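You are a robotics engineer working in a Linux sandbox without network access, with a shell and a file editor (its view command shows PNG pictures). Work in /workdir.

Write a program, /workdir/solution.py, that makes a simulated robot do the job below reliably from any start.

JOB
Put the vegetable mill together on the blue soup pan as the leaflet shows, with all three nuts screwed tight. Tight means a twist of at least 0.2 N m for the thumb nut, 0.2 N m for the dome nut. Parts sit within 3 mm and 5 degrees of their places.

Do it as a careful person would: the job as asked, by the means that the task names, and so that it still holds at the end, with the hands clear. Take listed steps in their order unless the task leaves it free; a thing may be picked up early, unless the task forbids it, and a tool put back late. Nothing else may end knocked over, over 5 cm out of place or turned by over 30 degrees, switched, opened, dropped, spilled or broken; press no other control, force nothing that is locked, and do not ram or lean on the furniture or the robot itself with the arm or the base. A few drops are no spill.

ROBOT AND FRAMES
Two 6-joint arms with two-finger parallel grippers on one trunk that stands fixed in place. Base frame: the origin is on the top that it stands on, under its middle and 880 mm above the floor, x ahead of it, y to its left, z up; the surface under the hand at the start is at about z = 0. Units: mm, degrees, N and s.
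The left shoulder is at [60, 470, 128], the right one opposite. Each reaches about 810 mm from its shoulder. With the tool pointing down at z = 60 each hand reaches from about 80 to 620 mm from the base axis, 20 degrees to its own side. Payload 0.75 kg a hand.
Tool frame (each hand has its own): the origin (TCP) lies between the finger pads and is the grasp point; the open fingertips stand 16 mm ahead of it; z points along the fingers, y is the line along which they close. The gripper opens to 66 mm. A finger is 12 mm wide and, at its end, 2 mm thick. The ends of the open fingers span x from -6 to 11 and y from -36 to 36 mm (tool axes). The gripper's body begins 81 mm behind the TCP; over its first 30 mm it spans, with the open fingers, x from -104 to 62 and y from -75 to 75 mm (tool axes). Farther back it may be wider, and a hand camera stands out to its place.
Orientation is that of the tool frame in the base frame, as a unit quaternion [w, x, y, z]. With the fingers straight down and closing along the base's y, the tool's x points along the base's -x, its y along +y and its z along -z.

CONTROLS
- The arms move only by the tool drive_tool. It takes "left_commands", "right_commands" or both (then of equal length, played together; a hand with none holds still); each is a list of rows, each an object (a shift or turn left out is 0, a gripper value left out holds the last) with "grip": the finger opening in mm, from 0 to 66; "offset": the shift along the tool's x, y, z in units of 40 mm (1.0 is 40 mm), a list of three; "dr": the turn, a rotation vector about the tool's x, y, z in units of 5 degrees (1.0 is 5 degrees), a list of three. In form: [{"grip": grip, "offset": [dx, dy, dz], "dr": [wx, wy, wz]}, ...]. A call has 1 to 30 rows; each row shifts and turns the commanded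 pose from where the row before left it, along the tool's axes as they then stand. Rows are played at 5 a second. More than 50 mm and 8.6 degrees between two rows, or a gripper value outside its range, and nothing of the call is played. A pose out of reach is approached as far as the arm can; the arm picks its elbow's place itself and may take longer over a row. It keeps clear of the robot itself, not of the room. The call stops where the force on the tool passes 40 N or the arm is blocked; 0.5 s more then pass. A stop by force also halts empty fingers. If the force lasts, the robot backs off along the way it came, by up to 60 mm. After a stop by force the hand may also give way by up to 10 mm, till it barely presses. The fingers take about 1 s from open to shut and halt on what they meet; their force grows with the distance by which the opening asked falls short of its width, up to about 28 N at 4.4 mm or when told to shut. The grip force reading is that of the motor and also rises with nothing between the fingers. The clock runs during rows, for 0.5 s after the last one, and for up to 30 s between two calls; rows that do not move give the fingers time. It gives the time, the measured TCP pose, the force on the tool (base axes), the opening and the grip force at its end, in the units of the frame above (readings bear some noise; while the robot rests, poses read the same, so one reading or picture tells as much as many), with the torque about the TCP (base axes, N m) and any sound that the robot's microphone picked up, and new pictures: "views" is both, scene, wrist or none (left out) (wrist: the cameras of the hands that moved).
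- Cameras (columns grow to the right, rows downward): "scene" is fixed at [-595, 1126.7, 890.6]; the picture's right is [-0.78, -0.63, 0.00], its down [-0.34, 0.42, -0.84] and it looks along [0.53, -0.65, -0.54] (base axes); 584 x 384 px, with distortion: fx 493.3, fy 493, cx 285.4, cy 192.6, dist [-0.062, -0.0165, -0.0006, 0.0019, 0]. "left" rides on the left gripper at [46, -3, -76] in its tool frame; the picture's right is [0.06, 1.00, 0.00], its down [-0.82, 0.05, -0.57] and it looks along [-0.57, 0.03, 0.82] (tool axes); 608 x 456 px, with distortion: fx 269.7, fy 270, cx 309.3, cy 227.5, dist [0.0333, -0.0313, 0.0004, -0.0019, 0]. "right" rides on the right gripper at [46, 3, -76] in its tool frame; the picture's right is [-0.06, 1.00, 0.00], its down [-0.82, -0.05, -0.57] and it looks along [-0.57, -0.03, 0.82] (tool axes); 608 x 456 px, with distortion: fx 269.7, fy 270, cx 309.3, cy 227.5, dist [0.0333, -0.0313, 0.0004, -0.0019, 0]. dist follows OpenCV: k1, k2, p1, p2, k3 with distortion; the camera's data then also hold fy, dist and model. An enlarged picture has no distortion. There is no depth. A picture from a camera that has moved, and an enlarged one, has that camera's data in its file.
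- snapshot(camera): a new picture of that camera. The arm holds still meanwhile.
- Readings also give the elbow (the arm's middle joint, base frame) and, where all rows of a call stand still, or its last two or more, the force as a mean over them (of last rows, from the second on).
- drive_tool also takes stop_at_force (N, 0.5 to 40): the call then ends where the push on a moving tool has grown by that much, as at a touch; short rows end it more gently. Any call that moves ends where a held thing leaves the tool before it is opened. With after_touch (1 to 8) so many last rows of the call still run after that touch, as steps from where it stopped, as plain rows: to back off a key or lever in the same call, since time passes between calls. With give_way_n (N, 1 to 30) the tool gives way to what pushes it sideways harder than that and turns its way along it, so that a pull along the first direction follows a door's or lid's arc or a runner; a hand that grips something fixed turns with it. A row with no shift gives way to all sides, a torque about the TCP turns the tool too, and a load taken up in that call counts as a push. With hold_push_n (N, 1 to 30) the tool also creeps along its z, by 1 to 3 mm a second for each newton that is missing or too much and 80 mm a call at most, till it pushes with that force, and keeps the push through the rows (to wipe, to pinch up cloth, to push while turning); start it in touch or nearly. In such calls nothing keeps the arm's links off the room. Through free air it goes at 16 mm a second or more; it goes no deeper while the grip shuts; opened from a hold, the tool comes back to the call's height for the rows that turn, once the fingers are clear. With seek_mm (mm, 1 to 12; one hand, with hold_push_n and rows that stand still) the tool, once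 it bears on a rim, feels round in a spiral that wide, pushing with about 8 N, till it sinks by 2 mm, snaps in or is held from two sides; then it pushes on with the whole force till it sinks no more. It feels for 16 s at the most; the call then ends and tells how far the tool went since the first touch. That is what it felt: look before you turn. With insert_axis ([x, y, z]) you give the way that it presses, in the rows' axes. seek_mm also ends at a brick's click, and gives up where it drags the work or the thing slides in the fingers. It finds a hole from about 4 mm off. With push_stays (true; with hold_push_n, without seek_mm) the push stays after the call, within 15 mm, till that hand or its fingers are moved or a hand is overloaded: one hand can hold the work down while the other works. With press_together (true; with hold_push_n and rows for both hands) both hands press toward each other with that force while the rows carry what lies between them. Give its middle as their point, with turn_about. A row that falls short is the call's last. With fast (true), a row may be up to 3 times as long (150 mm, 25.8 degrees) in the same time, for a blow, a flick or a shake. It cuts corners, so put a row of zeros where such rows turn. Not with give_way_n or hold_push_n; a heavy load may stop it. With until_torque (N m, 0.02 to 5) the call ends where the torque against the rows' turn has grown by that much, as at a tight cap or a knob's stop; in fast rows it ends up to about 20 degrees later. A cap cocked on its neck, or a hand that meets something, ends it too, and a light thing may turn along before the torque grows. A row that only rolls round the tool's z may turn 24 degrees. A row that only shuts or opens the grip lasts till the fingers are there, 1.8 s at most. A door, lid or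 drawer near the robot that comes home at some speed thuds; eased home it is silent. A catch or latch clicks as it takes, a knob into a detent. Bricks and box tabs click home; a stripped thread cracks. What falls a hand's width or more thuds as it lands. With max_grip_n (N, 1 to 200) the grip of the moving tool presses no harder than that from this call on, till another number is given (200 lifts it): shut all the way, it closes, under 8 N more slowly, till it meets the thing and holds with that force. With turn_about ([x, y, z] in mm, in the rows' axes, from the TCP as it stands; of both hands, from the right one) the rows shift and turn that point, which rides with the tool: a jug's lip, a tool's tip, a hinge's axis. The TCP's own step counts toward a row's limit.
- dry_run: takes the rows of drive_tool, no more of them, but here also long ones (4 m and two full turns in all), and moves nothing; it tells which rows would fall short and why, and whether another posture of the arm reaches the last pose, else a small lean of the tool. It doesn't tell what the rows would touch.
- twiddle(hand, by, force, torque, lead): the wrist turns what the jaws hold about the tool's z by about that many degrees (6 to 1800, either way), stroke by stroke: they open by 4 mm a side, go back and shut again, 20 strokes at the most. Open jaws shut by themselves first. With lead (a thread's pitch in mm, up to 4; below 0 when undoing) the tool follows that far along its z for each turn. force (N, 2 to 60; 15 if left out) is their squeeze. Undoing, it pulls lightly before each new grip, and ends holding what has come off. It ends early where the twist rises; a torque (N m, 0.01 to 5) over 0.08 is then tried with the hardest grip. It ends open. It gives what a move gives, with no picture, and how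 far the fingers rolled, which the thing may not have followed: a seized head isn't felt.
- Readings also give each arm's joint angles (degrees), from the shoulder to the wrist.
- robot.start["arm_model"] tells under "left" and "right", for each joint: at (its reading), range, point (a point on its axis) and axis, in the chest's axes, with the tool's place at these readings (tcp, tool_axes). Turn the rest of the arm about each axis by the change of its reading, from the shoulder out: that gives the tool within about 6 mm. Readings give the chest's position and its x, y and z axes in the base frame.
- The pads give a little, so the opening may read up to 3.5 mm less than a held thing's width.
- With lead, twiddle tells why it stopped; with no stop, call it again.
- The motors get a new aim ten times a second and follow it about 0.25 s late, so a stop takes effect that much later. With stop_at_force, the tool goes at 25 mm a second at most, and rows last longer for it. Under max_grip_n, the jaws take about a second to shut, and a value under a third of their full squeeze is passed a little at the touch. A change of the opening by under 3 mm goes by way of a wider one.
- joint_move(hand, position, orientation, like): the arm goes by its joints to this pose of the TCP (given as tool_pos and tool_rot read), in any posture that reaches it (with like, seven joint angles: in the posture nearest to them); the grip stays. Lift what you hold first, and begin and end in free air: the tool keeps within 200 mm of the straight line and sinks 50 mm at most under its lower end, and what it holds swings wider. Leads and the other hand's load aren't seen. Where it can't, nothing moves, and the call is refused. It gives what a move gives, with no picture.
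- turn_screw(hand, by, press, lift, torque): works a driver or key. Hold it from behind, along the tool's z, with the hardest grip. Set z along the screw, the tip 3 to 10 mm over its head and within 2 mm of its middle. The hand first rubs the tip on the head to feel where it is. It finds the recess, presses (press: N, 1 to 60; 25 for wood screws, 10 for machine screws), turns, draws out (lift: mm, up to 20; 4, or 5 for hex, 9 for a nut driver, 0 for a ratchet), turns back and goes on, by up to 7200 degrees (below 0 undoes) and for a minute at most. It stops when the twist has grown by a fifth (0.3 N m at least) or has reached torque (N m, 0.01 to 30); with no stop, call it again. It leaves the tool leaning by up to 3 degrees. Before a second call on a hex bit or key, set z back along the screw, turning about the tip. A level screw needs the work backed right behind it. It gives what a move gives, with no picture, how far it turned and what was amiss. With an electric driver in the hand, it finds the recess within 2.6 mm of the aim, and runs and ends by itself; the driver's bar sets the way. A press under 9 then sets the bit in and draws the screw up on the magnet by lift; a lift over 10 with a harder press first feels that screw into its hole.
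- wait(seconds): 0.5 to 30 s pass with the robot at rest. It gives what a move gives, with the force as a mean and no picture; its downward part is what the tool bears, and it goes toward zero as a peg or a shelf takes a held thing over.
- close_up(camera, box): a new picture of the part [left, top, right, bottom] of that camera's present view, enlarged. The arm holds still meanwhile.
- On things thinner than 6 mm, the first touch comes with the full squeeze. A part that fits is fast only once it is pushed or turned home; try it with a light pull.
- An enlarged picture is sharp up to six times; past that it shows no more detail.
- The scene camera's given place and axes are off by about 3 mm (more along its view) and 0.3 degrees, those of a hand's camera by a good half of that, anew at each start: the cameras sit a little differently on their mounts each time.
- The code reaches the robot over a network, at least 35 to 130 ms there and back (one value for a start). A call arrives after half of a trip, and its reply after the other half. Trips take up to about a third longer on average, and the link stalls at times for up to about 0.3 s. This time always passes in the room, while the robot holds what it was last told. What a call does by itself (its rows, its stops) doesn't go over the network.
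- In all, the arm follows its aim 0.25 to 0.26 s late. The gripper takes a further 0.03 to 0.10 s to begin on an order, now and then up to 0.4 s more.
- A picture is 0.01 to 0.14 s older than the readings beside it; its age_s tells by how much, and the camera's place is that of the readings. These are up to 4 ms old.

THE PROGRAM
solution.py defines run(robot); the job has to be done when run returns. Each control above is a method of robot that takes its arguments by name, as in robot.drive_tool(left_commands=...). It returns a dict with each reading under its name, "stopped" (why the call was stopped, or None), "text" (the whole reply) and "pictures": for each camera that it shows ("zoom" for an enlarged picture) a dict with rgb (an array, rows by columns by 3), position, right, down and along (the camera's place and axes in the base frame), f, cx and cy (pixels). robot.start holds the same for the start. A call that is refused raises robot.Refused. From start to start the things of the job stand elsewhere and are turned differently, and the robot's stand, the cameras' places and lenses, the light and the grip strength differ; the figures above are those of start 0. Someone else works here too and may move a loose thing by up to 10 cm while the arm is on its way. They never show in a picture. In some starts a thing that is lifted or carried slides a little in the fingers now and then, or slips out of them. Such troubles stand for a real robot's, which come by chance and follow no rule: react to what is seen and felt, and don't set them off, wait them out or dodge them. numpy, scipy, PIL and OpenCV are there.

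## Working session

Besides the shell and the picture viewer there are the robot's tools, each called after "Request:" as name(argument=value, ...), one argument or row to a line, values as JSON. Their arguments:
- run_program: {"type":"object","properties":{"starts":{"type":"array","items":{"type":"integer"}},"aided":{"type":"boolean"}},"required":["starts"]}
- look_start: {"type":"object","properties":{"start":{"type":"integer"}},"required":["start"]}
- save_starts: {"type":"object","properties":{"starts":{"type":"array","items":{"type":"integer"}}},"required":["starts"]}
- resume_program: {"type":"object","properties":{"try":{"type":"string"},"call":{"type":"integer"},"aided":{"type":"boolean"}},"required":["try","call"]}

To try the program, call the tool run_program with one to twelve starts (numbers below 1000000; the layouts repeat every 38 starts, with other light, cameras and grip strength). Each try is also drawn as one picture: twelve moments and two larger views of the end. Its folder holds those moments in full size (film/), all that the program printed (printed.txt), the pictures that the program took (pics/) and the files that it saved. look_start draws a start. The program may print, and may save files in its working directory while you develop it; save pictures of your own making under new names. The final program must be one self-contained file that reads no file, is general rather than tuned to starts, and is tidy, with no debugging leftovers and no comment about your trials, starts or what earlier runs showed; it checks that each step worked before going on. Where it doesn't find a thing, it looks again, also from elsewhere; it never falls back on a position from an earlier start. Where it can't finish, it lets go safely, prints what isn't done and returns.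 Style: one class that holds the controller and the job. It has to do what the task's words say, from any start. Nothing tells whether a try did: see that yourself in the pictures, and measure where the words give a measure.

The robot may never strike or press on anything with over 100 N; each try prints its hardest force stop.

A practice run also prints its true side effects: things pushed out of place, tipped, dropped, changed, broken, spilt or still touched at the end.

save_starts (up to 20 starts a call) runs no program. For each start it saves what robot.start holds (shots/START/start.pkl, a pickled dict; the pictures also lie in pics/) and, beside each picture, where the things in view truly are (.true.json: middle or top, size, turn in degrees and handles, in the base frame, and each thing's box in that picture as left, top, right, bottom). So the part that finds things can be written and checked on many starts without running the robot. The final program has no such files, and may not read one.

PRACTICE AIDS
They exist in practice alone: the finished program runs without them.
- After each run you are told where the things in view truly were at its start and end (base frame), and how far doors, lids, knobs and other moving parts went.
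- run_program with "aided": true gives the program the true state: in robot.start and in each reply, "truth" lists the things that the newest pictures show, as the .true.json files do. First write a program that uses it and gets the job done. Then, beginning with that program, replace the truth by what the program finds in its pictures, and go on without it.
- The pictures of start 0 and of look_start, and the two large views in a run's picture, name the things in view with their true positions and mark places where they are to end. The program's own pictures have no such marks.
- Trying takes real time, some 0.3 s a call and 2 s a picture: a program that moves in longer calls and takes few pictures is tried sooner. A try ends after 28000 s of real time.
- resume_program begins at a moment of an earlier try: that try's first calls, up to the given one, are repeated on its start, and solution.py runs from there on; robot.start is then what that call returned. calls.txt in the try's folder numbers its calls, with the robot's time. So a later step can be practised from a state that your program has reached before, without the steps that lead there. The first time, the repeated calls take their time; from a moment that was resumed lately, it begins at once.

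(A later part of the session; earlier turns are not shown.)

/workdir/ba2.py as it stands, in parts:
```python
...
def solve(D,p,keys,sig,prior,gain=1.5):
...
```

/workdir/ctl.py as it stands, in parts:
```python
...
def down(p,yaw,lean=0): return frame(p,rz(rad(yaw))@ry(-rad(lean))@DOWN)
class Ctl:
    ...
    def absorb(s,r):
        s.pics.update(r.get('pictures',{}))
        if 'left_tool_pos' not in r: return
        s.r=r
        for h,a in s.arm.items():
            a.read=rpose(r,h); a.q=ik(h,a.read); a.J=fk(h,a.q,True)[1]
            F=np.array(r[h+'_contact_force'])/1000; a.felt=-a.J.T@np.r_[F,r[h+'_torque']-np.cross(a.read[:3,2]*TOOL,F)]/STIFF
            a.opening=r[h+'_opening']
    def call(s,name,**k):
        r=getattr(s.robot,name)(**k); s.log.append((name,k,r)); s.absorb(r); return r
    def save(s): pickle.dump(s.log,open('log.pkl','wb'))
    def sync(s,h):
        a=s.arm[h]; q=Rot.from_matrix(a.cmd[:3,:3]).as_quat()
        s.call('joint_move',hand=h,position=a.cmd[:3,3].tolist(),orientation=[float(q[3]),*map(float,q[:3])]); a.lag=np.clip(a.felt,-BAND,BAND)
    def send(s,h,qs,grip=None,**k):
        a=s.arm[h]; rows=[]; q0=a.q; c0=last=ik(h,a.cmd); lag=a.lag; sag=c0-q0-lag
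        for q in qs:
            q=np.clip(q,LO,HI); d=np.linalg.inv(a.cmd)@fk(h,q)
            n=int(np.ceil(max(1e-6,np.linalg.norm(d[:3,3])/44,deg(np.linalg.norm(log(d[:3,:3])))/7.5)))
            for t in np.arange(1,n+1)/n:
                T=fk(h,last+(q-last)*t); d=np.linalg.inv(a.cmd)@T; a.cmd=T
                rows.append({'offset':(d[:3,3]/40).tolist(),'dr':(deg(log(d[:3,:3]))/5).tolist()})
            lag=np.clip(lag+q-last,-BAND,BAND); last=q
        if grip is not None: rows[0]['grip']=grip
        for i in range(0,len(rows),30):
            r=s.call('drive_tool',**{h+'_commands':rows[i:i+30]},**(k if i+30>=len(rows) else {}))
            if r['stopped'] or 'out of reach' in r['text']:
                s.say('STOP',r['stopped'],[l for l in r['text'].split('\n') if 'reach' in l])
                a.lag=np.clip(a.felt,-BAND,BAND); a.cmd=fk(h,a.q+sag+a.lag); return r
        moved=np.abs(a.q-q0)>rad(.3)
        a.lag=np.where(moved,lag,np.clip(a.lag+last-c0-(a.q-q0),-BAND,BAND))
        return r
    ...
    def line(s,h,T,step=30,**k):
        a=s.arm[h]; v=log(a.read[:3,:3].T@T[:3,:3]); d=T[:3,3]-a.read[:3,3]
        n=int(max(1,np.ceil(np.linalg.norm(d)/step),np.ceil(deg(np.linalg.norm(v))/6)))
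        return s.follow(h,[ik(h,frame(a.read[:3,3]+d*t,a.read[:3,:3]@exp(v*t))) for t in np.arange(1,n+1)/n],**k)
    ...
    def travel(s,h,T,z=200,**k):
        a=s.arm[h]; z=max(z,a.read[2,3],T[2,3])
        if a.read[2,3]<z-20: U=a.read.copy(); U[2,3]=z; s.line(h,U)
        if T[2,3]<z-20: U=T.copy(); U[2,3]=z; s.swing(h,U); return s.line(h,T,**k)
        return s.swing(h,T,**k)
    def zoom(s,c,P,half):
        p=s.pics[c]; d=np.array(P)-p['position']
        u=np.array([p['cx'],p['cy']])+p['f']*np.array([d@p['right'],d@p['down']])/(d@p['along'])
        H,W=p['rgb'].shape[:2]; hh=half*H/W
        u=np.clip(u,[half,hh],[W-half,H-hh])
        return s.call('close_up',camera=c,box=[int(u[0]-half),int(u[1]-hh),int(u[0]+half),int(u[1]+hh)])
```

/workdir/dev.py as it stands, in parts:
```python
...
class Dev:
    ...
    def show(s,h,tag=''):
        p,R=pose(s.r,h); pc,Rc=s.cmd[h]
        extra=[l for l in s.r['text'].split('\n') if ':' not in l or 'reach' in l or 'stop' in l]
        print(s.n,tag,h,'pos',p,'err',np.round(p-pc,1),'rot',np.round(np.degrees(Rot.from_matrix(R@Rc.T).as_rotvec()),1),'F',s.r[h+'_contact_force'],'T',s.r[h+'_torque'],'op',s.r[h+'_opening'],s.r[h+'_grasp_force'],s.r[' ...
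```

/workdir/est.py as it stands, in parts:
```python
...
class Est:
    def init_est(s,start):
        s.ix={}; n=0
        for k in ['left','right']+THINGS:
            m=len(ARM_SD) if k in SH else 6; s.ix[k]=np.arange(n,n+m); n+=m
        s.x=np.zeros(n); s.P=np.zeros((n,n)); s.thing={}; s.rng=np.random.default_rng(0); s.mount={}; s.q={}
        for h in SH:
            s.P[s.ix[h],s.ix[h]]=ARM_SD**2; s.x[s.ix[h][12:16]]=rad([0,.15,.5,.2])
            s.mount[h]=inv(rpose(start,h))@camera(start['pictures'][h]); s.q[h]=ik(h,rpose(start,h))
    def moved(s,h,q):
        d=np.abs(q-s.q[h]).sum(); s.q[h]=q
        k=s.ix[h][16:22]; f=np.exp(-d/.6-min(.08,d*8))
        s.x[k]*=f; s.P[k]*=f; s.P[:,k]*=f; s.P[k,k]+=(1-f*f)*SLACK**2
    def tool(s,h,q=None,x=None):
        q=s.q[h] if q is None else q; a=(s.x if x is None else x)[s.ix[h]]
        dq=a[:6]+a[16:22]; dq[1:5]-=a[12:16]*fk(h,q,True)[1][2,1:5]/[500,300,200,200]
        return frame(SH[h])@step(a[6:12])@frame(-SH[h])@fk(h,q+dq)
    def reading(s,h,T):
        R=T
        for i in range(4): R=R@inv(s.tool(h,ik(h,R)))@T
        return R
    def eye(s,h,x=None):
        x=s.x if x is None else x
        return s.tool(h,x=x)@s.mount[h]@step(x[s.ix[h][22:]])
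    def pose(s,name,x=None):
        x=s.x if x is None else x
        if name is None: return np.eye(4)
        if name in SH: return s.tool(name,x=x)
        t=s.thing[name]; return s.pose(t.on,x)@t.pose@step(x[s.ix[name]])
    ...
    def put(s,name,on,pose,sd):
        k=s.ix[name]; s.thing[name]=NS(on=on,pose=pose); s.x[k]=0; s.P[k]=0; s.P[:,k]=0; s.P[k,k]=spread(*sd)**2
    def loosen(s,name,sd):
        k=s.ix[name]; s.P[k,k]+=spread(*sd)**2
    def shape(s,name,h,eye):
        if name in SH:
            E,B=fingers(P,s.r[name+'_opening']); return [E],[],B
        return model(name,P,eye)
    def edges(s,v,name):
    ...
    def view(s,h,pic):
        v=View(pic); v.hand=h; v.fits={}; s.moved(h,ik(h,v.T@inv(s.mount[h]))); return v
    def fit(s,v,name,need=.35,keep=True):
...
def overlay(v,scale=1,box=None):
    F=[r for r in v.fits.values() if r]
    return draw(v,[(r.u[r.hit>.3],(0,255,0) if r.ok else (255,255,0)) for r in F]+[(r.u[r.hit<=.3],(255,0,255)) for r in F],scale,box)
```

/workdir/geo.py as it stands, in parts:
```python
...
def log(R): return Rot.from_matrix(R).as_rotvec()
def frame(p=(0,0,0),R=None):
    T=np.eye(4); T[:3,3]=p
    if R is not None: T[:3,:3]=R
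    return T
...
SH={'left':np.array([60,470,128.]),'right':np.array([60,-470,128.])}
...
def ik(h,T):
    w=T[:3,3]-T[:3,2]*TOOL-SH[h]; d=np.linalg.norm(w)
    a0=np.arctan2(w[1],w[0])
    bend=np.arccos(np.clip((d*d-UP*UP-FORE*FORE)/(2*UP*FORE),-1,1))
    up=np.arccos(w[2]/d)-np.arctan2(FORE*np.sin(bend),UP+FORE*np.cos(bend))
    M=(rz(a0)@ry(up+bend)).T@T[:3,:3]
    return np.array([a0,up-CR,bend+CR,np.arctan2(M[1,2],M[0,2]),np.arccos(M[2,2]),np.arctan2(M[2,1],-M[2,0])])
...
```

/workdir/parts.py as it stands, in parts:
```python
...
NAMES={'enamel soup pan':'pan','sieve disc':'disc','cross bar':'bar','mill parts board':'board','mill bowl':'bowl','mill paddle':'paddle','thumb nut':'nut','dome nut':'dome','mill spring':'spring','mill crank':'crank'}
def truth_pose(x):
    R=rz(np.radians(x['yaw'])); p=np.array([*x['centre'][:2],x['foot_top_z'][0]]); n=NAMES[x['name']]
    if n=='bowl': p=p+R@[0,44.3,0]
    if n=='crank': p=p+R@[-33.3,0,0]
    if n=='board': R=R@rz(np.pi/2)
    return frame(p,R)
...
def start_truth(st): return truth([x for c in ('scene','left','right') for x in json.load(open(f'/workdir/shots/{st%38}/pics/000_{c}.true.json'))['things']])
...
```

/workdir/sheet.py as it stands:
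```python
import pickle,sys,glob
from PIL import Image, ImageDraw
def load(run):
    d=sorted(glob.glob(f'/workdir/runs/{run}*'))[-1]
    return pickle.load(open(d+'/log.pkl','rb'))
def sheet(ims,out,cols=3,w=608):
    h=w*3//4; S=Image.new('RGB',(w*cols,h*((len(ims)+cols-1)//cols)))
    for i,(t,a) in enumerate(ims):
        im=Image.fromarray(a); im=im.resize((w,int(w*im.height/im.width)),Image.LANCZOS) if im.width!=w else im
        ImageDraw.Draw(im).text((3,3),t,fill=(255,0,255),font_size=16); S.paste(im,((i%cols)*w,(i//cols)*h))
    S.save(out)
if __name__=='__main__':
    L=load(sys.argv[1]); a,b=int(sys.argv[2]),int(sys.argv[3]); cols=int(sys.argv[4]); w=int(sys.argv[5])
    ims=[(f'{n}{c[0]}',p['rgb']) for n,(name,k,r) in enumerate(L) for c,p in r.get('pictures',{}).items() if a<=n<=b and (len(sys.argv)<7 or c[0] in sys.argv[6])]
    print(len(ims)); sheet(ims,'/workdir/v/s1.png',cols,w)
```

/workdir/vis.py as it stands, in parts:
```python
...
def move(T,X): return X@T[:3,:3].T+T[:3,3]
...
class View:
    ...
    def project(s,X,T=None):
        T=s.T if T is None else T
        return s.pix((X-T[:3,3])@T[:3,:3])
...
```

```bash
cd /workdir; mkdir -p ck; cat > rig.py <<'E'
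import os,time
os.environ.setdefault('OMP_NUM_THREADS','1')
from ctl import *
from est import *
from PIL import Image
class Rig(Ctl,Est):
    def __init__(s,robot,ck=None):
        Ctl.__init__(s,robot); s.tr={}; s.base=0; os.makedirs('o',exist_ok=True)
        if ck:
            s.__dict__.update(pickle.load(open(f'/workdir/ck/{ck}.pkl','rb'))); s.absorb(robot.start)
        else: s.init_est(robot.start)
    @property
    def n(s): return s.base+len(s.log)-1
    def say(s,*a):
        with np.printoptions(precision=1,suppress=True,linewidth=200): print(s.n,*a,file=s.out,flush=True)
    def mark(s,name):
        d={k:v for k,v in s.__dict__.items() if k not in('robot','log','out','pics','T')}; d['base']=s.n
        pickle.dump(d,open(f'{name}.ck','wb')); s.say('MARK',name)
    def absorb(s,r):
        Ctl.absorb(s,r)
        if hasattr(s,'ix') and 'left_tool_pos' in r:
            for h in SH: s.moved(h,s.arm[h].q)
    def true(s,*names):
        r=s.call('snapshot',camera='scene')
        for x in r.get('truth',[]):
            if NAMES.get(x['name']) in names: s.say('  TRUE',NAMES[x['name']],truth_pose(x)[:3,3],x['foot_top_z'],'yaw',x['yaw'],'tilt',x['tilt'])
    def see(s,h,names=None,at=None,mag=2.5,first=False):
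        if at is None: r=s.call('snapshot',camera=h); pic=r['pictures'][h]
        else:
            v=View(s.pics[h]); u=v.project(np.array(at,float),s.eye(h)); half=np.array([v.W,v.H])/2/mag; u=np.clip(u,half,[v.W,v.H]-half)
            r=s.call('close_up',camera=h,box=[int(x) for x in (*(u-half),*(u+half))]); pic=r['pictures']['zoom']
        v=s.view(h,pic); T0=s.eye(h)
        if names is None: names=sorted(s.thing,key=lambda m:-len(s.edges(v,m)(inv(T0)@s.pose(m))))
        if first: s.fit(v,names[0],keep=False)
        for m in names: s.fit(v,m)
        r['est']={m:s.pose(m) for m in s.thing}; r['eye']=s.eye(h); r['on']={m:t.on for m,t in s.thing.items()}; r['opening']=s.r[h+'_opening']; r['hand']=h
        Image.fromarray(overlay(v)).save(f'o/{s.n:03}.png')
        s.say('see',h[0],(s.tool(h)@inv(s.tool(h))@s.eye(h)@inv(s.mount[h]))[:3,3]-(T0@inv(s.mount[h]))[:3,3],' '.join(f'{m}:{f.quality:.2f}/{f.sigma:.1f}' for m,f in v.fits.items() if f))
        s.last_truth=r.get('truth',[]); return v
    def cmp(s,*names):
        for x in s.last_truth:
            n=NAMES.get(x['name'])
            for m in names:
                if m.rstrip('12')==n:
                    O=truth_pose(x); E=s.pose(m)
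                    if np.linalg.norm(O[:3,3]-E[:3,3])<40: s.say('  cmp',m,'true',O[:3,3],x['yaw'],x['tilt'],'est',E[:3,3],round(deg(np.arctan2(E[1,0],E[0,0])),1),round(deg(np.arccos(min(1,E[2,2]))),1))
    def go(s,h,T,**k): return s.line(h,s.reading(h,T),**k)
    def fly(s,h,T,z=200,**k): return s.travel(h,s.reading(h,T),z,**k)
    def off(s,h,T):
        A=s.tool(h); return np.r_[A[:3,3]-T[:3,3],deg(log(A[:3,:3]@T[:3,:3].T))]
    def settle(s,h,T,tol=.7,n=4):
        for i in range(n):
            e=s.off(h,T)
            if np.hypot(*e[:2])<tol and abs(e[2])<1.5*tol and np.abs(e[3:]).max()<.5: break
            s.go(h,T)
        s.say('settle',i,s.off(h,T))
    def grip(s,h,w,n=1,**k):
        r=s.call('drive_tool',**{h+'_commands':[{'grip':w}]+[{}]*n},**k); s.say('grip',w,r[h+'_opening'],r[h+'_grasp_force']); return r
    def take(s,h,name,sd=(1.5,1.5,1.5,2,2,2)): s.put(name,h,inv(s.tool(h))@s.pose(name),sd)
    def force(s,h): return np.array(s.r[h+'_contact_force'])
    def seed(s,st,sd=(.5,.5,.3,.1,.1,.5)):
        for n,O in start_truth(st).items(): s.put(n,None,O,sd)
def up(T,d):
    U=T.copy(); U[2,3]+=d; return U
def yaw_of(T): return deg(np.arctan2(T[1,0],T[0,0]))
E
cat > ov.py <<'E'
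import sys,glob,numpy as np
from PIL import Image
from sheet import sheet
d=sorted(glob.glob(f'/workdir/runs/{sys.argv[1]}*'))[-1]; ims=[]
for n in sys.argv[4:]:
    f=(glob.glob(f'{d}/o/{int(n):03}.png')+glob.glob(f'{d}/{int(n):03}.png')+glob.glob(f'{d}/pics/{int(n):03}_*.png'))[0] if n.isdigit() else glob.glob(f'{d}/pics/{n}*.png')[0]
    ims.append((n,np.array(Image.open(f).convert('RGB'))))
sheet(ims,'/workdir/v/s1.png',int(sys.argv[2]),int(sys.argv[3]))
E
cat > solution.py <<'E'
import sys; sys.path.insert(0,'/workdir')
from rig import *
def run(robot):
    c=Rig(robot)
    try: job(c)
    finally: c.save()
def job(c):
    c.seed(0); h='left'; c.sync(h); c.sync('right')
    c.fly('right',down([150,-250,260],0))
    c.fly(h,down([330,220,200],0)); c.see(h,first=True); c.see(h,[h])
    c.fly(h,down([330,40,190],-60)); c.see(h)
    B=c.pose('bowl'); y=yaw_of(B)
    c.fly(h,down(B[:3,3]+[-20,0,200],0)); c.see(h)
    c.fly(h,down(B[:3,3]+[0,0,160],90)); c.see(h); c.mark('cal')
    G=c.pose('bowl')@down([0,-124,70],90); c.say(deg(ik(h,G)))
    c.fly(h,up(G,50),150); c.see(h); G=c.pose('bowl')@down([0,-124,70],90)
    c.go(h,G); c.settle(h,G); c.see(h); c.grip(h,0); c.take(h,'bowl',(2,2,2,6,6,2))
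    for d in (10,25,50):
        c.go(h,up(G,d),step=10); c.say(c.force(h),c.off(h,up(G,d))); c.see(h,['bowl']); c.cmp('bowl')
    c.go(h,G,step=10); c.grip(h,66); c.true('bowl')
E
```

```text
(no output)
```

Request:
run_program(
  starts=[0],
  aided=true,
)

```text
start 0: the program ran to its end; ended at 44 s after 34 calls; force stops 0; side effects: none; picture: runs/012_start0/film.png
truly, at the start (base frame, mm): enamel soup pan middle [360.0, 220.0, 43.0], turned -90.0 degrees; mill bowl middle [313.0, 549.0, 47.0], turned -154.0 degrees; sieve disc middle [288.0, 20.0, 18.0], turned 90.0 degrees; mill paddle middle [432.0, 20.0, 62.0], turned 90.0 degrees; mill spring middle [475.0, -138.0, 29.0], turned 90.0 degrees; cross bar middle [360.0, -83.0, 25.0], turned 0.0 degrees; mill crank middle [88.0, -71.0, 25.0], turned -55.0 degrees; thumb nut middle [428.0, -138.0, 17.0], turned 90.0 degrees; thumb nut middle [380.0, -138.0, 17.0], turned 90.0 degrees; dome nut middle [242.0, -132.0, 19.0], turned -36.0 degrees; mill parts board middle [360.0, -38.0, 13.0], turned -90.0 degrees; switch middle [552.0, -232.0, 22.0], turned to -7.0 degrees (shut -7.0, open 7.0); vegetable mill leaflet middle [322.0, -421.0, 133.0], turned -96.0 degrees; lid middle [669.0, -220.0, 120.0], turned to -0.0 degrees (shut 0.0, open 88.0); switch middle [614.0, 242.0, 20.0], turned to -7.0 degrees (shut -7.0, open 7.0); reamer middle [670.0, 40.0, 171.0], turned to 0.0 degrees (shut 0.0, open 90.0)
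truly, at the end (base frame, mm): enamel soup pan middle [360.0, 220.0, 43.0], turned -90.0 degrees; mill bowl middle [313.0, 551.0, 47.0], turned -154.0 degrees; sieve disc middle [288.0, 20.0, 18.0], turned 90.0 degrees; mill paddle middle [432.0, 20.0, 62.0], turned 90.0 degrees; mill spring middle [475.0, -138.0, 29.0], turned 90.0 degrees; cross bar middle [360.0, -83.0, 25.0], turned 0.0 degrees; mill crank middle [88.0, -71.0, 25.0], turned -55.0 degrees; thumb nut middle [428.0, -138.0, 17.0], turned 90.0 degrees; thumb nut middle [380.0, -138.0, 17.0], turned 90.0 degrees; dome nut middle [242.0, -132.0, 19.0], turned -36.0 degrees; nutcracker middle [335.0, 820.0, 34.0], turned -90.0 degrees; sandwich press switch middle [539.0, 650.0, 28.0], turned to -7.0 degrees (shut -7.0, open 7.0); lever middle [411.0, 820.0, 189.0], turned to 0.1 degrees (shut 0.0, open 85.0); second upper bench drawer from the left middle [162.0, 467.0, -126.0], slid to 0.0 (shut 0.0, open 405.0); vegetable mill leaflet middle [322.0, -421.0, 133.0], turned -96.0 degrees; walnut middle [284.0, 953.0, 23.0], turned 62.0 degrees
truly, parts that move: switch turns from -7 (shut) to 7 (open) degrees: -7 at the start, -7 to -7 on the way, -7 at the end; lid turns from 0 (shut) to 88 (open) degrees: -0 at the start, -0 to -0 on the way, -0 at the end; switch turns from -7 (shut) to 7 (open) degrees: -7 at the start, -7 to -7 on the way, -7 at the end; reamer turns from 0 (shut) to 90 (open) degrees: 0 at the start, 0 to 0 on the way, 0 at the end; switch turns from -7 (shut) to 7 (open) degrees: -7 at the start, -7 to -7 on the way, -7 at the end; third upper bench drawer from the left slides from 0 (shut) to 405 (open) mm: 0 at the start, 0 to 0 on the way, 0 at the end; sandwich press switch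 turns from -7 (shut) to 7 (open) degrees: -7 at the start, -7 to -7 on the way, -7 at the end; lever turns from 0 (shut) to 85 (open) degrees: 0.1 at the start, 0.1 to 0.1 on the way, 0.1 at the end
```

```bash
cd /workdir; d=$(ls -d runs/* | tail -1); echo $d; ls $d; cat $d/out.txt
```

```text
runs/012_start0
cal.ck
calls.txt
film
film.png
log.pkl
o
out.txt
pics
printed.txt
solution.py
7 see l [-0.9 -2.6  3.2] pan:0.75/0.4 disc:0.74/3.3 bowl:0.91/1.5 board:0.53/1.4 paddle:0.96/2.4 bar:0.88/0.8
8 see l [-0.  0.  0.] left:0.79/2.2
10 see l [-2.5 -0.2  0.1] disc:0.77/1.2 bar:0.83/1.0 board:0.70/3.8 paddle:0.85/1.1 spring:0.62/0.5 nut1:0.85/1.4 nut2:0.84/1.0 pan:0.50/3.1 crank:0.65/0.8
12 see l [-3.9 -1.2 -1.3] bowl:0.79/2.2 pan:0.83/1.4
15 see l [-1.   0.7 -0.3] bowl:0.77/1.7
15 MARK cal
15 [ 34.7  -8.6 131.7  -0.   57.   98.9]
18 see l [-1.2 -1.3  0. ] bowl:0.76/2.1 pan:0.56/1.5 disc:0.72/0.8
23 settle 3 [-0.3 -0.9 -1.2 -0.2  0.1 -0.2]
24 see l [ 0.2  0.  -0.8] bowl:0.68/1.3
25 grip 0 23.6 28.5
26 [ 0.4 -0.5 -8.4] [-1.6 -1.  -2.2 -0.1  0.5  0.1]
27 see l [-0. -0. -0.] bowl:0.70/3.2
27   cmp bowl true [331.4 509.2  -1. ] -154.0 3 est [330.1 513.7   4.7] -154.1 3.0
28 [ 0.7 -0.2 -8. ] [-0.2 -0.4  0.6  0.2 -0.  -0. ]
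29 see l [ 0. -0.  0.] bowl:0.24/1.3
29   cmp bowl true [330.7 511.9  -4. ] -155.0 8 est [332.4 514.4  22.8] -154.3 3.1
30 [ 0.7  0.7 -8.2] [ 1.   0.3  0.6  0.  -0.1 -0.2]
31 see l [ 0.  0. -0.] bowl:0.21/2.2
33 grip 66 66.0 0.1
34   TRUE bowl [332.4 511.2   0. ] [0.0, 94.0] yaw -154.0 tilt 0
```

```bash
cd /workdir; cp runs/012_start0/cal.ck ck/cal.pkl; head -18 runs/012_start0/calls.txt | cut -c1-110; cat > solution.py <<'E'
import sys; sys.path.insert(0,'/workdir')
from rig import *
def run(robot):
    c=Rig(robot,'cal')
    try: job(c)
    finally: c.save()
def wall(a,depth,sg=1):
    s=rad(30.4); return frame(R=rz(rad(a)))@frame([96.5-depth*np.sin(s),0,70-depth*np.cos(s)],ry(s)@rz(sg*np.pi/2)@DOWN)
def job(c):
    h='left'
    for a,depth in ((90,22),(-65,22),(-65,8)):
        B=c.pose('bowl'); G=min((B@wall(a,depth,sg) for sg in (1,-1)),key=lambda G:abs(ik(h,G)[5])); c.say(a,depth,deg(ik(h,G)))
        c.grip(h,30); c.fly(h,G@frame([0,0,-55]),170); c.see(h,['bowl']); G=c.pose('bowl')@inv(B)@G
        c.go(h,G,step=12); c.settle(h,G); c.see(h,['bowl']); c.grip(h,0); c.take(h,'bowl',(2,2,2,5,5,2))
        for d in (15,40):
            c.go(h,up(G,d),step=10); c.say(c.force(h),c.off(h,up(G,d))); c.loosen('bowl',(2,2,2,4,4,2)); c.see(h,['bowl']); c.true('bowl'); c.cmp('bowl')
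        c.call('wait',seconds=10); c.true('bowl')
        c.go(h,G,step=10); c.grip(h,30); c.go(h,G@frame([0,0,-55])); c.put('bowl',None,B,(5,5,.3,.1,.1,4)); c.see(h,['bowl']); c.true('bowl')
E
```

```text
1 0.8 s joint_move
2 1.6 s joint_move
3 2.4 s drive_tool
4 4.6 s drive_tool
5 5.6 s drive_tool
6 6.4 s drive_tool
7 6.5 s snapshot
8 7.6 s snapshot
9 10.7 s drive_tool
10 10.8 s snapshot
11 16.4 s drive_tool
12 16.4 s snapshot
13 20.8 s drive_tool
14 21.8 s drive_tool
15 21.9 s snapshot
16 28.1 s drive_tool
17 29.1 s drive_tool
18 29.2 s snapshot
```

Request:
resume_program(
  try="012_start0",
  call=15,
  aided=true,
)

```text
start 0: the program ran to its end; ended at 112 s after 68 calls; force stops 0; side effects: none; picture: runs/013_start0/film.png
truly, at the start (base frame, mm): enamel soup pan middle [360.0, 220.0, 43.0], turned -90.0 degrees; mill bowl middle [313.0, 549.0, 47.0], turned -154.0 degrees; sieve disc middle [288.0, 20.0, 18.0], turned 90.0 degrees; mill paddle middle [432.0, 20.0, 62.0], turned 90.0 degrees; mill spring middle [475.0, -138.0, 29.0], turned 90.0 degrees; cross bar middle [360.0, -83.0, 25.0], turned 0.0 degrees; mill crank middle [88.0, -71.0, 25.0], turned -55.0 degrees; thumb nut middle [428.0, -138.0, 17.0], turned 90.0 degrees; thumb nut middle [380.0, -138.0, 17.0], turned 90.0 degrees; dome nut middle [242.0, -132.0, 19.0], turned -36.0 degrees; mill parts board middle [360.0, -38.0, 13.0], turned -90.0 degrees; switch middle [552.0, -232.0, 22.0], turned to -7.0 degrees (shut -7.0, open 7.0); vegetable mill leaflet middle [322.0, -421.0, 133.0], turned -96.0 degrees; lid middle [669.0, -220.0, 120.0], turned to -0.0 degrees (shut 0.0, open 88.0); switch middle [614.0, 242.0, 20.0], turned to -7.0 degrees (shut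 -7.0, open 7.0); reamer middle [670.0, 40.0, 171.0], turned to 0.0 degrees (shut 0.0, open 90.0)
truly, at the end (base frame, mm): enamel soup pan middle [360.0, 220.0, 43.0], turned -90.0 degrees; mill bowl middle [309.0, 539.0, 47.0], turned -156.0 degrees; sieve disc middle [288.0, 20.0, 18.0], turned 90.0 degrees; mill paddle middle [432.0, 20.0, 62.0], turned 90.0 degrees; mill spring middle [475.0, -138.0, 29.0], turned 90.0 degrees; cross bar middle [360.0, -83.0, 25.0], turned 0.0 degrees; mill crank middle [88.0, -71.0, 25.0], turned -55.0 degrees; thumb nut middle [428.0, -138.0, 17.0], turned 90.0 degrees; thumb nut middle [380.0, -138.0, 17.0], turned 90.0 degrees; dome nut middle [242.0, -132.0, 19.0], turned -36.0 degrees; second upper bench drawer from the left middle [162.0, 467.0, -126.0], slid to 0.0 (shut 0.0, open 405.0); nutcracker middle [335.0, 820.0, 34.0], turned -90.0 degrees; lever middle [411.0, 820.0, 189.0], turned to 0.1 degrees (shut 0.0, open 85.0); vegetable mill leaflet middle [322.0, -421.0, 133.0], turned -96.0 degrees; sandwich press switch middle [539.0, 650.0, 28.0], turned to -7.0 degrees (shut -7.0, open 7.0); walnut middle [257.0, 952.0, 23.0], turned -54.0 degrees
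truly, parts that move: switch turns from -7 (shut) to 7 (open) degrees: -7 at the start, -7 to -7 on the way, -7 at the end; lid turns from 0 (shut) to 88 (open) degrees: -0 at the start, -0 to -0 on the way, -0 at the end; switch turns from -7 (shut) to 7 (open) degrees: -7 at the start, -7 to -7 on the way, -7 at the end; reamer turns from 0 (shut) to 90 (open) degrees: 0 at the start, 0 to 0 on the way, 0 at the end; switch turns from -7 (shut) to 7 (open) degrees: -7 at the start, -7 to -7 on the way, -7 at the end; third upper bench drawer from the left slides from 0 (shut) to 405 (open) mm: 0 at the start, 0 to 0 on the way, 0 at the end; sandwich press switch turns from -7 (shut) to 7 (open) degrees: -7 at the start, -7 to -7 on the way, -7 at the end; lever turns from 0 (shut) to 85 (open) degrees: 0.1 at the start, 0.1 to 0.1 on the way, 0.1 at the end
```

```bash
cd /workdir; d=$(ls -d runs/* | tail -1); echo $d; cat $d/out.txt; sed -n 14,20p $d/calls.txt | cut -c1-100
```

```text
runs/013_start0
15 90 22 [-20.   14.9 111.6  21.2  77.1 -54.9]
16 grip 30 29.9 0.0
19 see l [-1.5  1.5  0.3] bowl:0.70/1.9
21 settle 1 [-0.3  0.4 -0.9  0.   0.3  0.1]
22 see l [ 0.6 -0.1 -0.3] bowl:0.81/1.2
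23 grip 0 3.2 28.1
24 [ 0.5  0.7 -9.4] [-0.5 -2.  -4.8 -0.1  0.   0.4]
25 see l [-0.  0. -0.] bowl:0.72/1.4
26   TRUE bowl [328.8 503.9  -1. ] [-1.0, 108.0] yaw -152.0 tilt 3
26   cmp bowl true [328.8 503.9  -1. ] -152.0 2 est [329.9 503.3   8. ] -153.9 2.4
27 [-0.5  1.1 -9.6] [-0.2  0.5 -0.8 -0.   0.2  0.5]
28 see l [-0.  0. -0.] bowl:0.75/0.9
29   TRUE bowl [328.8 506.9  30. ] [30.0, 137.0] yaw -152.0 tilt 2
29   cmp bowl true [328.8 506.9  30. ] -152.0 2 est [330.  505.7  37.5] -152.2 2.2
31   TRUE bowl [330.8 506.9  31. ] [31.0, 140.0] yaw -152.0 tilt 3
33 grip 30 30.1 0.1
35 see l [0.1 0.1 0.1] bowl:0.69/0.9
36   TRUE bowl [329.1 506.5   0. ] [0.0, 94.0] yaw -153.0 tilt 0
36 -65 22 [ 50.9 -15.2 149.6 -39.8  52.3  25.3]
37 grip 30 30.1 0.1
41 see l [ 1.  -1.   0.5] bowl:0.75/1.9
46 settle 3 [ 0.8  0.8  1.5  0.1 -0.2 -0. ]
47 see l [ 0.5 -0.4 -0.1] bowl:0.76/1.9
48 grip 0 2.4 28.1
49 [  2.5  -0.5 -10.7] [-0.2  0.2 -1.2  0.  -0.1 -0.5]
50 see l [ 0. -0.  0.] bowl:0.80/0.7
51   TRUE bowl [327.7 503.9  11. ] [11.0, 110.0] yaw -155.0 tilt 1
51   cmp bowl true [326.7 503.9  11. ] -155.0 1 est [327.7 504.9  12.6] -153.7 0.5
52 [ 1.2  0.7 -9.9] [-1.1  0.5 -0.4  0.4  0.2  0.2]
53 see l [ 0. -0.  0.] bowl:0.80/0.7
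54   TRUE bowl [325.7 503.9  36. ] [36.0, 135.0] yaw -155.0 tilt 1
54   cmp bowl true [325.7 503.9  36. ] -155.0 1 est [326.8 505.7  37.5] -155.3 0.8
56   TRUE bowl [327.7 504.9  37. ] [37.0, 139.0] yaw -155.0 tilt 1
58 grip 30 30.3 0.0
60 see l [-0.   0.  -0.1] bowl:0.71/0.6
61   TRUE bowl [329.4 503.2   0. ] [0.0, 94.0] yaw -154.0 tilt 0
61 -65 8 [ 52.7 -17.1 148.  -37.5  56.3  24.9]
62 grip 30 30.3 0.0
66 see l [-0.2  0.2  0.4] bowl:0.76/1.6
68 settle 1 [ 0.7  0.1  1.   0.1 -0.4  0.1]
69 see l [ 0.3  0.1 -0.2] bowl:0.75/1.3
70 grip 0 2.4 28.2
71 [  0.4   0.4 -10.7] [-1.7 -0.5 -1.5  0.1  0.5 -0.3]
72 see l [ 0. -0.  0.] bowl:0.71/0.7
73   TRUE bowl [323.3 499.2  10. ] [10.0, 109.0] yaw -157.0 tilt 1
73   cmp bowl true [323.3 499.2   9. ] -157.0 1 est [324.3 500.5  11.4] -156.0 0.7
74 [ 0.1  0.8 -9.4] [-0.7 -1.1 -0.1  0.2  0.2  0. ]
75 see l [0. 0. 0.] bowl:0.74/0.1
76   TRUE bowl [326.  499.5  37. ] [37.0, 135.0] yaw -156.0 tilt 1
76   cmp bowl true [326.  499.5  36. ] -156.0 1 est [326.  500.5  37.7] -155.6 0.7
78   TRUE bowl [327.  500.5  38. ] [38.0, 139.0] yaw -156.0 tilt 1
80 grip 30 30.3 0.0
82 see l [-0.   0.2  0. ] bowl:0.70/1.2
83   TRUE bowl [327.  498.5   0. ] [0.0, 94.0] yaw -156.0 tilt 0
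14 21.8 s drive_tool
15 21.9 s snapshot
16 23.3 s drive_tool
17 26.3 s drive_tool
18 27.5 s drive_tool
19 27.6 s snapshot
20 29.4 s drive_tool
```

```bash
cd /workdir; cat > xp.py <<'E'
from rig import *
def wall(a,depth,sg=1):
    s=rad(30.4); return frame(R=rz(rad(a)))@frame([96.5-depth*np.sin(s),0,70-depth*np.cos(s)],ry(s)@rz(sg*np.pi/2)@DOWN)
def az(h,p): return deg(np.arctan2(p[1]-SH[h][1],p[0]-SH[h][0]))
def pick(c,h,name,G,opening,back=45,z=170,sd=(1.5,1.5,1.5,2,2,2),lift=40):
    L=inv(c.pose(name))@G; c.grip(h,opening,0); c.fly(h,G@frame([0,0,-back]),z); c.see(h); G=c.pose(name)@L
    c.go(h,G@frame([0,0,-8]),step=12); c.see(h,[name,h]); G=c.pose(name)@L; c.go(h,G); c.settle(h,G); c.grip(h,0); c.take(h,name,sd)
    c.go(h,up(G,lift),step=10); c.see(h,[name]); c.cmp(name); c.say('in hand',gap(inv(L),inv(c.tool(h))@c.pose(name))*[1,1,1,57,57,57])
def aim(c,h,name,on,seat,d): return up(c.pose(on)@seat,d)@inv(c.pose(name))@c.tool(h)
def hover(c,h,name,on,seat,d,fly=None,zoom=None):
    if fly: c.fly(h,aim(c,h,name,on,seat,d),fly)
    else: c.go(h,aim(c,h,name,on,seat,d),step=10)
    c.loosen(name,(.3,.3,.3,.5,.5,.5)); c.see(h); 
    if zoom is not None: c.see(h,at=move(c.pose(name),np.array(zoom,float)))
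    c.cmp(name,on); c.settle(h,aim(c,h,name,on,seat,d))
def sink(c,h,name,on,seat,ds):
    for d in ds:
        T=aim(c,h,name,on,seat,d); a=c.arm[h]; dz=T[2,3]-c.want[2,3] if d!=ds[0] else None
        if dz is None: c.go(h,T,step=3)
        else: shift(c,h,[0,0,dz])
        c.want=T; c.say('sink',d,c.off(h,T),c.force(h))
def shift(c,h,d,**k):
    a=c.arm[h]; n=int(np.ceil(np.linalg.norm(d)/3)); q=ik(h,a.cmd); dq=np.linalg.solve(a.J,np.r_[d,0,0,0])
    return c.send(h,[q+dq*t for t in np.arange(1,n+1)/n],**k)
def release(c,h,name,on,opening,back=50,sd=(1.5,1.5,1.5,1,1,2)):
    O=inv(c.pose(on))@c.pose(name); c.grip(h,opening); c.put(name,on,O,sd); c.go(h,c.tool(h)@frame([0,0,-back]),step=12); c.see(h); c.cmp(name); c.say('rel',gap(np.eye(4),inv(c.pose(on))@c.pose(name))*[1,1,1,57,57,57])
def turned(c,name,on,z): return frame([0,0,z],rz(rad(yaw_of(inv(c.pose(on))@c.pose(name)))))
E
cat > solution.py <<'E'
import sys; sys.path.insert(0,'/workdir')
from xp import *
def run(robot):
    c=Rig(robot,'cal')
    try: job(c)
    finally: c.save()
def job(c):
    h='left'; B=c.pose('bowl'); G=min((B@wall(-65,20,sg) for sg in (1,-1)),key=lambda G:abs(ik(h,G)[5]))
    pick(c,h,'bowl',G,30,55,sd=(2,2,2,3,3,2)); seat=frame([0,0,74])
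    c.say(deg(ik(h,aim(c,h,'bowl','pan',seat,40))))
    hover(c,h,'bowl','pan',seat,40,fly=170); hover(c,h,'bowl','pan',seat,15); sink(c,h,'bowl','pan',seat,(4,1,-2,-5,-8)); c.true('bowl','pan')
    release(c,h,'bowl','pan',30); c.true('bowl','pan')
    c.fly(h,down(c.pose('bowl')[:3,3]+[30,0,140],0)); c.see(h); c.mark('bowl')
    D=c.pose('disc')[:3,3]; pick(c,h,'disc',down(D+[0,0,21],-40),40,z=215); seat=turned(c,'disc','bowl',3)
    hover(c,h,'disc','bowl',seat,50,fly=215); hover(c,h,'disc','bowl',seat,14); sink(c,h,'disc','bowl',seat,(4,1,-2,-5)); c.true('disc','bowl')
    release(c,h,'disc','bowl',40); c.true('disc','bowl'); c.mark('disc')
E
```

```text
(no output)
```

Request:
resume_program(
  try="012_start0",
  call=15,
  aided=true,
)

```text
start 0: the program ran to its end; ended at 107 s after 65 calls; force stops 0; side effects: none; picture: runs/014_start0/film.png
truly, at the start (base frame, mm): enamel soup pan middle [360.0, 220.0, 43.0], turned -90.0 degrees; mill bowl middle [313.0, 549.0, 47.0], turned -154.0 degrees; sieve disc middle [288.0, 20.0, 18.0], turned 90.0 degrees; mill paddle middle [432.0, 20.0, 62.0], turned 90.0 degrees; mill spring middle [475.0, -138.0, 29.0], turned 90.0 degrees; cross bar middle [360.0, -83.0, 25.0], turned 0.0 degrees; mill crank middle [88.0, -71.0, 25.0], turned -55.0 degrees; thumb nut middle [428.0, -138.0, 17.0], turned 90.0 degrees; thumb nut middle [380.0, -138.0, 17.0], turned 90.0 degrees; dome nut middle [242.0, -132.0, 19.0], turned -36.0 degrees; mill parts board middle [360.0, -38.0, 13.0], turned -90.0 degrees; switch middle [552.0, -232.0, 22.0], turned to -7.0 degrees (shut -7.0, open 7.0); vegetable mill leaflet middle [322.0, -421.0, 133.0], turned -96.0 degrees; lid middle [669.0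, -220.0, 120.0], turned to -0.0 degrees (shut 0.0, open 88.0); switch middle [614.0, 242.0, 20.0], turned to -7.0 degrees (shut -7.0, open 7.0); reamer middle [670.0, 40.0, 171.0], turned to 0.0 degrees (shut 0.0, open 90.0)
truly, at the end (base frame, mm): enamel soup pan middle [360.0, 220.0, 43.0], turned -90.0 degrees; mill bowl middle [318.0, 220.0, 120.0], turned -92.0 degrees; sieve disc middle [362.0, 219.0, 85.0], turned 89.0 degrees; mill paddle middle [432.0, 20.0, 62.0], turned 90.0 degrees; mill spring middle [475.0, -138.0, 29.0], turned 90.0 degrees; cross bar middle [360.0, -83.0, 25.0], turned 0.0 degrees; mill crank middle [88.0, -71.0, 25.0], turned -55.0 degrees; thumb nut middle [428.0, -138.0, 17.0], turned 90.0 degrees; thumb nut middle [380.0, -138.0, 17.0], turned 90.0 degrees; dome nut middle [242.0, -132.0, 19.0], turned -36.0 degrees; switch middle [614.0, 242.0, 20.0], turned to -7.0 degrees (shut -7.0, open 7.0); mill parts board middle [360.0, -38.0, 13.0], turned -90.0 degrees; vegetable mill leaflet middle [322.0, -421.0, 133.0], turned -96.0 degrees; raclette pan middle [644.0, 314.0, 47.0], turned -90.0 degrees; reamer middle [670.0, 40.0, 171.0], turned to 0.0 degrees (shut 0.0, open 90.0); citrus press middle [641.0, 40.0, 108.0], turned -90.0 degrees
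truly, parts that move: switch turns from -7 (shut) to 7 (open) degrees: -7 at the start, -7 to -7 on the way, -7 at the end; lid turns from 0 (shut) to 88 (open) degrees: -0 at the start, -0 to -0 on the way, -0 at the end; switch turns from -7 (shut) to 7 (open) degrees: -7 at the start, -7 to -7 on the way, -7 at the end; reamer turns from 0 (shut) to 90 (open) degrees: 0 at the start, 0 to 0 on the way, 0 at the end; sandwich press switch turns from -7 (shut) to 7 (open) degrees: -7 at the start, -7 to -7 on the way, -7 at the end; lever turns from 0 (shut) to 85 (open) degrees: 0.1 at the start, 0.1 to 0.1 on the way, 0.1 at the end; second upper bench drawer from the left slides from 0 (shut) to 405 (open) mm: 0 at the start, 0 to 0 on the way, 0 at the end; second lower bench drawer from the left slides from 0 (shut) to 405 (open) mm: 0 at the start, 0 to 0 on the way, 0 at the end
```

```bash
cd /workdir; d=$(ls -d runs/* | tail -1); echo $d; cat $d/out.txt; tail -1 $d/calls.txt | cut -c1-100
```

```text
runs/014_start0
16 grip 30 29.9 0.0
19 see l [ 0.6 -1.5  0.2] bowl:0.72/1.2
21 see l [-0.2 -0.5  0. ] bowl:0.74/0.7 left:0.66/2.8
23 settle 1 [ 0.6  0.3 -0.5 -0.   0.1 -0.2]
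24 grip 0 2.4 28.1
26 see l [-0. -0.  0.] bowl:0.80/0.8
26   cmp bowl true [328.  505.5  34. ] -156.0 1 est [328.7 507.3  37.6] -154.7 1.1
26 in hand [ 2.5  0.2 -0.5 -0.4  0.3 -0. ]
26 [-68.5   0.8 106.2  31.5  77.  167.2]
30 see l [ 0.8 -0.2  0.5] bowl:0.36/1.2 pan:0.78/2.1
30   cmp pan true [360. 220.   0.] -90.0 0 est [360.  220.1   0.4] -89.3 0.2
30   cmp bowl true [359.3 216.5 103. ] -92.0 1 est [357.3 218.  108.2] -88.2 0.8
32 settle 2 [ 0.3  0.2 -0.  -0.1 -0.1  0. ]
34 see l [-0.   0.1 -0.3] bowl:0.44/2.8 pan:0.78/1.5
34   cmp pan true [360. 220.   0.] -90.0 0 est [360.  220.1   0.4] -89.3 0.2
34   cmp bowl true [363.2 217.7  81. ] -93.0 2 est [361.7 218.2  90.6] -89.7 1.0
37 settle 3 [-0.3  0.6  0.7  0.   0.   0.1]
38 sink 4 [-0.6 -1.   2.6 -0.4 -0.1  0.4] [-1.8  0.2  0.4]
39 sink 1 [-1.1 -0.2  2.4 -0.5 -0.2  0.4] [-1.1 -0.5  1.6]
40 sink -2 [-0.6 -0.1  3.  -0.5 -0.3  0. ] [-1.1 -1.8  4.8]
41 sink -5 [-0.4 -0.3  5.2 -0.5 -0.4 -0.3] [-1.7 -1.   6.2]
42 sink -8 [-0.2 -0.3  8.1 -0.5 -0.7 -0.3] [-3.8 -1.2 14.3]
43   TRUE pan [360. 220.   0.] [0.0, 85.0] yaw -90.0 tilt 0
43   TRUE bowl [362.3 218.5  73. ] [73.0, 167.0] yaw -92.0 tilt 0
44 grip 30 30.3 0.1
46 see l [ 0.2 -0.5  1.1] bowl:0.74/2.0 board:0.44/1.1
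46   cmp bowl true [362.3 218.5  73. ] -92.0 0 est [362.4 218.7  74.1] -91.3 0.4
46 rel [ 1.7  2.4 73.7  0.3 -0.  -2. ]
47   TRUE pan [360. 220.   0.] [0.0, 85.0] yaw -90.0 tilt 0
47   TRUE bowl [362.3 218.5  73. ] [73.0, 167.0] yaw -92.0 tilt 0
51 see l [-0.2 -0.8 -0.4] bowl:0.66/2.0 paddle:0.68/3.7 bar:0.92/0.4 disc:0.72/0.8
51 MARK bowl
52 grip 40 40.3 0.0
55 see l [-0.5 -0.6 -0.2] disc:0.83/1.2 bar:0.79/1.7 spring:0.54/1.2 nut1:0.81/0.8 nut2:0.86/0.2 board:0.76/2.2 paddle:0.92/2.1
57 see l [-0.  -0.1  0.1] disc:0.78/0.6 left:0.78/2.0
60 settle 2 [ 0.5 -0.3  0.5  0.1 -0.  -0.1]
61 grip 0 21.1 28.0
63 see l [ 0. -0.  0.] disc:0.79/1.0
63   cmp disc true [287.  21.  43.] 90.0 0 est [287.1  22.   43.6] 89.7 0.1
63 in hand [ 0.5  0.3 -0.9 -0.2 -0.1 -0.1]
67 see l [-0.2 -0.6 -0.4] disc:0.82/0.1 bowl:0.91/1.2
67   cmp bowl true [362.3 218.5  73. ] -92.0 0 est [361.6 219.   73. ] -91.5 0.2
67   cmp disc true [360. 222. 125.] 90.0 0 est [360.  221.8 125.3] 89.9 0.3
69 settle 2 [ 0.1 -0.7  0.7  0.1  0.  -0.2]
71 see l [-0.3 -0.1 -0.3] disc:0.84/0.3 bowl:0.95/0.6
71   cmp bowl true [362.3 218.5  73. ] -92.0 0 est [361.6 219.   73. ] -91.5 0.2
71   cmp disc true [361. 219.  90.] 89.0 0 est [361.2 219.3  90.7] 89.5 0.3
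71 settle 0 [-0.4  0.3  0.7 -0.1  0.  -0.2]
72 sink 4 [ 0.7 -0.6 -1.   0.1  0.  -0. ] [0.2 0.3 3.4]
73 sink 1 [ 0.8 -0.5 -0.6  0.1  0.1 -0.1] [-0.2 -0.7 12.1]
74 sink -2 [ 0.9 -0.5  2.3 -0.   0.2  0. ] [-0.7  0.6 17.8]
75 sink -5 [ 1.  -0.6  5.1 -0.1 -0.1  0. ] [-1.4  1.5 18. ]
76   TRUE bowl [362.3 218.5  73. ] [73.0, 167.0] yaw -92.0 tilt 0
76   TRUE disc [362. 219.  76.] [76.0, 94.0] yaw 89.0 tilt 0
77 grip 40 40.0 0.1
79 see l [-0.2 -0.2  0. ] disc:0.79/0.9 bowl:0.78/0.7
79   cmp disc true [362. 219.  76.] 89.0 0 est [362.4 218.9  76.3] 89.7 0.4
79 rel [   0.1    0.8    3.3   -0.9   -0.6 -177.9]
80   TRUE bowl [362.3 218.5  73. ] [73.0, 167.0] yaw -92.0 tilt 0
80   TRUE disc [362. 219.  76.] [76.0, 94.0] yaw 89.0 tilt 0
80 MARK disc
80 106.7 s snapshot
```

```bash
cd /workdir; cp runs/014_start0/disc.ck ck/disc.pkl; cat > solution.py <<'E'
import sys; sys.path.insert(0,'/workdir')
from xp import *
def run(robot):
    c=Rig(robot,'disc')
    try: job(c)
    finally: c.save()
def job(c):
    h='left'; D=c.pose('paddle')[:3,3]; pick(c,h,'paddle',down(D+[0,0,70],az(h,D),28),36,back=55,z=200,lift=30); seat=turned(c,'paddle','bowl',5)
    c.see(h,['paddle'],at=c.pose('paddle')[:3,3]+[0,0,30])
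    hover(c,h,'paddle','bowl',seat,110,fly=255);hover(c,h,'paddle','bowl',seat,60); hover(c,h,'paddle','bowl',seat,26,zoom=(0,0,20)); c.mark('p0'); sink(c,h,'paddle','bowl',seat,(18,15,12,9,6,3,0,-3,-6)); c.true('paddle','bowl','disc')
    release(c,h,'paddle','bowl',36); c.true('paddle','bowl'); c.see(h,at=c.pose('paddle')[:3,3]+[0,0,80]); c.mark('paddle')
    c.fly(h,down([200,330,260],0),260)
    h='right'; c.fly(h,down([330,-100,200],40)); c.see(h,first=True); c.see(h,[h])
    D=c.pose('spring')[:3,3]; pick(c,h,'spring',down(D+[0,0,36],az(h,D),0),40,z=170)
    seat=frame([230,-50,0])@turned(c,'spring',None,0); hover(c,h,'spring',None,seat,15,fly=170); sink(c,h,'spring',None,seat,(4,1,-2)); release(c,h,'spring',None,40); c.true('spring')
    c.mark('spring0')
E
```

```text
(no output)
```

Request:
resume_program(
  try="014_start0",
  call=80,
  aided=true,
)

```text
start 0: the program crashed; ended at 178 s after 69 calls; force stops 0; side effects: mill spring is still touched; mill spring does not stay where it was left; picture: runs/015_start0/film.png
truly, at the start (base frame, mm): enamel soup pan middle [360.0, 220.0, 43.0], turned -90.0 degrees; mill bowl middle [313.0, 549.0, 47.0], turned -154.0 degrees; sieve disc middle [288.0, 20.0, 18.0], turned 90.0 degrees; mill paddle middle [432.0, 20.0, 62.0], turned 90.0 degrees; mill spring middle [475.0, -138.0, 29.0], turned 90.0 degrees; cross bar middle [360.0, -83.0, 25.0], turned 0.0 degrees; mill crank middle [88.0, -71.0, 25.0], turned -55.0 degrees; thumb nut middle [428.0, -138.0, 17.0], turned 90.0 degrees; thumb nut middle [380.0, -138.0, 17.0], turned 90.0 degrees; dome nut middle [242.0, -132.0, 19.0], turned -36.0 degrees; mill parts board middle [360.0, -38.0, 13.0], turned -90.0 degrees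; switch middle [552.0, -232.0, 22.0], turned to -7.0 degrees (shut -7.0, open 7.0); vegetable mill leaflet middle [322.0, -421.0, 133.0], turned -96.0 degrees; lid middle [669.0, -220.0, 120.0], turned to -0.0 degrees (shut 0.0, open 88.0); switch middle [614.0, 242.0, 20.0], turned to -7.0 degrees (shut -7.0, open 7.0); reamer middle [670.0, 40.0, 171.0], turned to 0.0 degrees (shut 0.0, open 90.0)
truly, at the end (base frame, mm): enamel soup pan middle [360.0, 220.0, 43.0], turned -90.0 degrees; mill bowl middle [324.0, 234.0, 123.0], turned -93.0 degrees; sieve disc middle [373.0, 237.0, 96.0], turned 89.0 degrees; mill paddle middle [359.0, 221.0, 139.0], turned 85.0 degrees; mill spring middle [226.0, -53.0, 37.0], turned 90.0 degrees; cross bar middle [360.0, -82.0, 25.0], turned 0.0 degrees; mill crank middle [88.0, -71.0, 25.0], turned -55.0 degrees; thumb nut middle [428.0, -137.0, 17.0], turned 90.0 degrees; thumb nut middle [380.0, -137.0, 17.0], turned 90.0 degrees; dome nut middle [242.0, -132.0, 19.0], turned -36.0 degrees; mill parts board middle [360.0, -37.0, 13.0], turned -90.0 degrees; third upper bench drawer from the left middle [163.0, 33.0, -126.0], slid to 0.0 (shut 0.0, open 405.0); third lower bench drawer from the left middle [162.0, 33.0, -261.0], slid to -0.0 (shut 0.0, open 405.0); switch middle [552.0, -232.0, 22.0], turned to -7.0 degrees (shut -7.0, open 7.0); vegetable mill leaflet middle [330.0, -424.0, 133.0], turned -98.0 degrees; fourth upper bench drawer from the left middle [163.0, -401.0, -126.0], slid to 0.0 (shut 0.0, open 405.0)
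truly, parts that move: switch turns from -7 (shut) to 7 (open) degrees: -7 at the start, -7 to -7 on the way, -7 at the end; lid turns from 0 (shut) to 88 (open) degrees: -0 at the start, -0 to -0 on the way, -0 at the end; switch turns from -7 (shut) to 7 (open) degrees: -7 at the start, -7 to -7 on the way, -7 at the end; reamer turns from 0 (shut) to 90 (open) degrees: 0 at the start, 0 to 0 on the way, 0 at the end; sandwich press switch turns from -7 (shut) to 7 (open) degrees: -7 at the start, -7 to -7 on the way, -7 at the end; lever turns from 0 (shut) to 85 (open) degrees: 0.1 at the start, 0.1 to 0.1 on the way, 0.1 at the end; second upper bench drawer from the left slides from 0 (shut) to 405 (open) mm: 0 at the start, 0 to 0 on the way, 0 at the end; second lower bench drawer from the left slides from 0 (shut) to 405 (open) mm: 0 at the start, 0 to 0 on the way, 0 at the end
Traceback (most recent call last):
  File "solution.py", line 5, in run
    try: job(c)
         ~~~^^^
  File "solution.py", line 15, in job
    seat=frame([230,-50,0])@turned(c,'spring',None,0); hover(c,h,'spring',None,seat,15,fly=170); sink(c,h,'spring',None,seat,(4,1,-2)); release(c,h,'spring',None,40); c.true('spring')
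                                                       ~~~~~^^^^^^^^^^^^^^^^^^^^^^^^^^^^^^^^^^^
  File "/workdir/xp.py", line 15, in hover
    c.cmp(name,on); c.settle(h,aim(c,h,name,on,seat,d))
    ~~~~~^^^^^^^^^
  File "/workdir/rig.py", line 44, in cmp
    if m.rstrip('12')==n:
       ^^^^^^^^
AttributeError: 'NoneType' object has no attribute 'rstrip'
```

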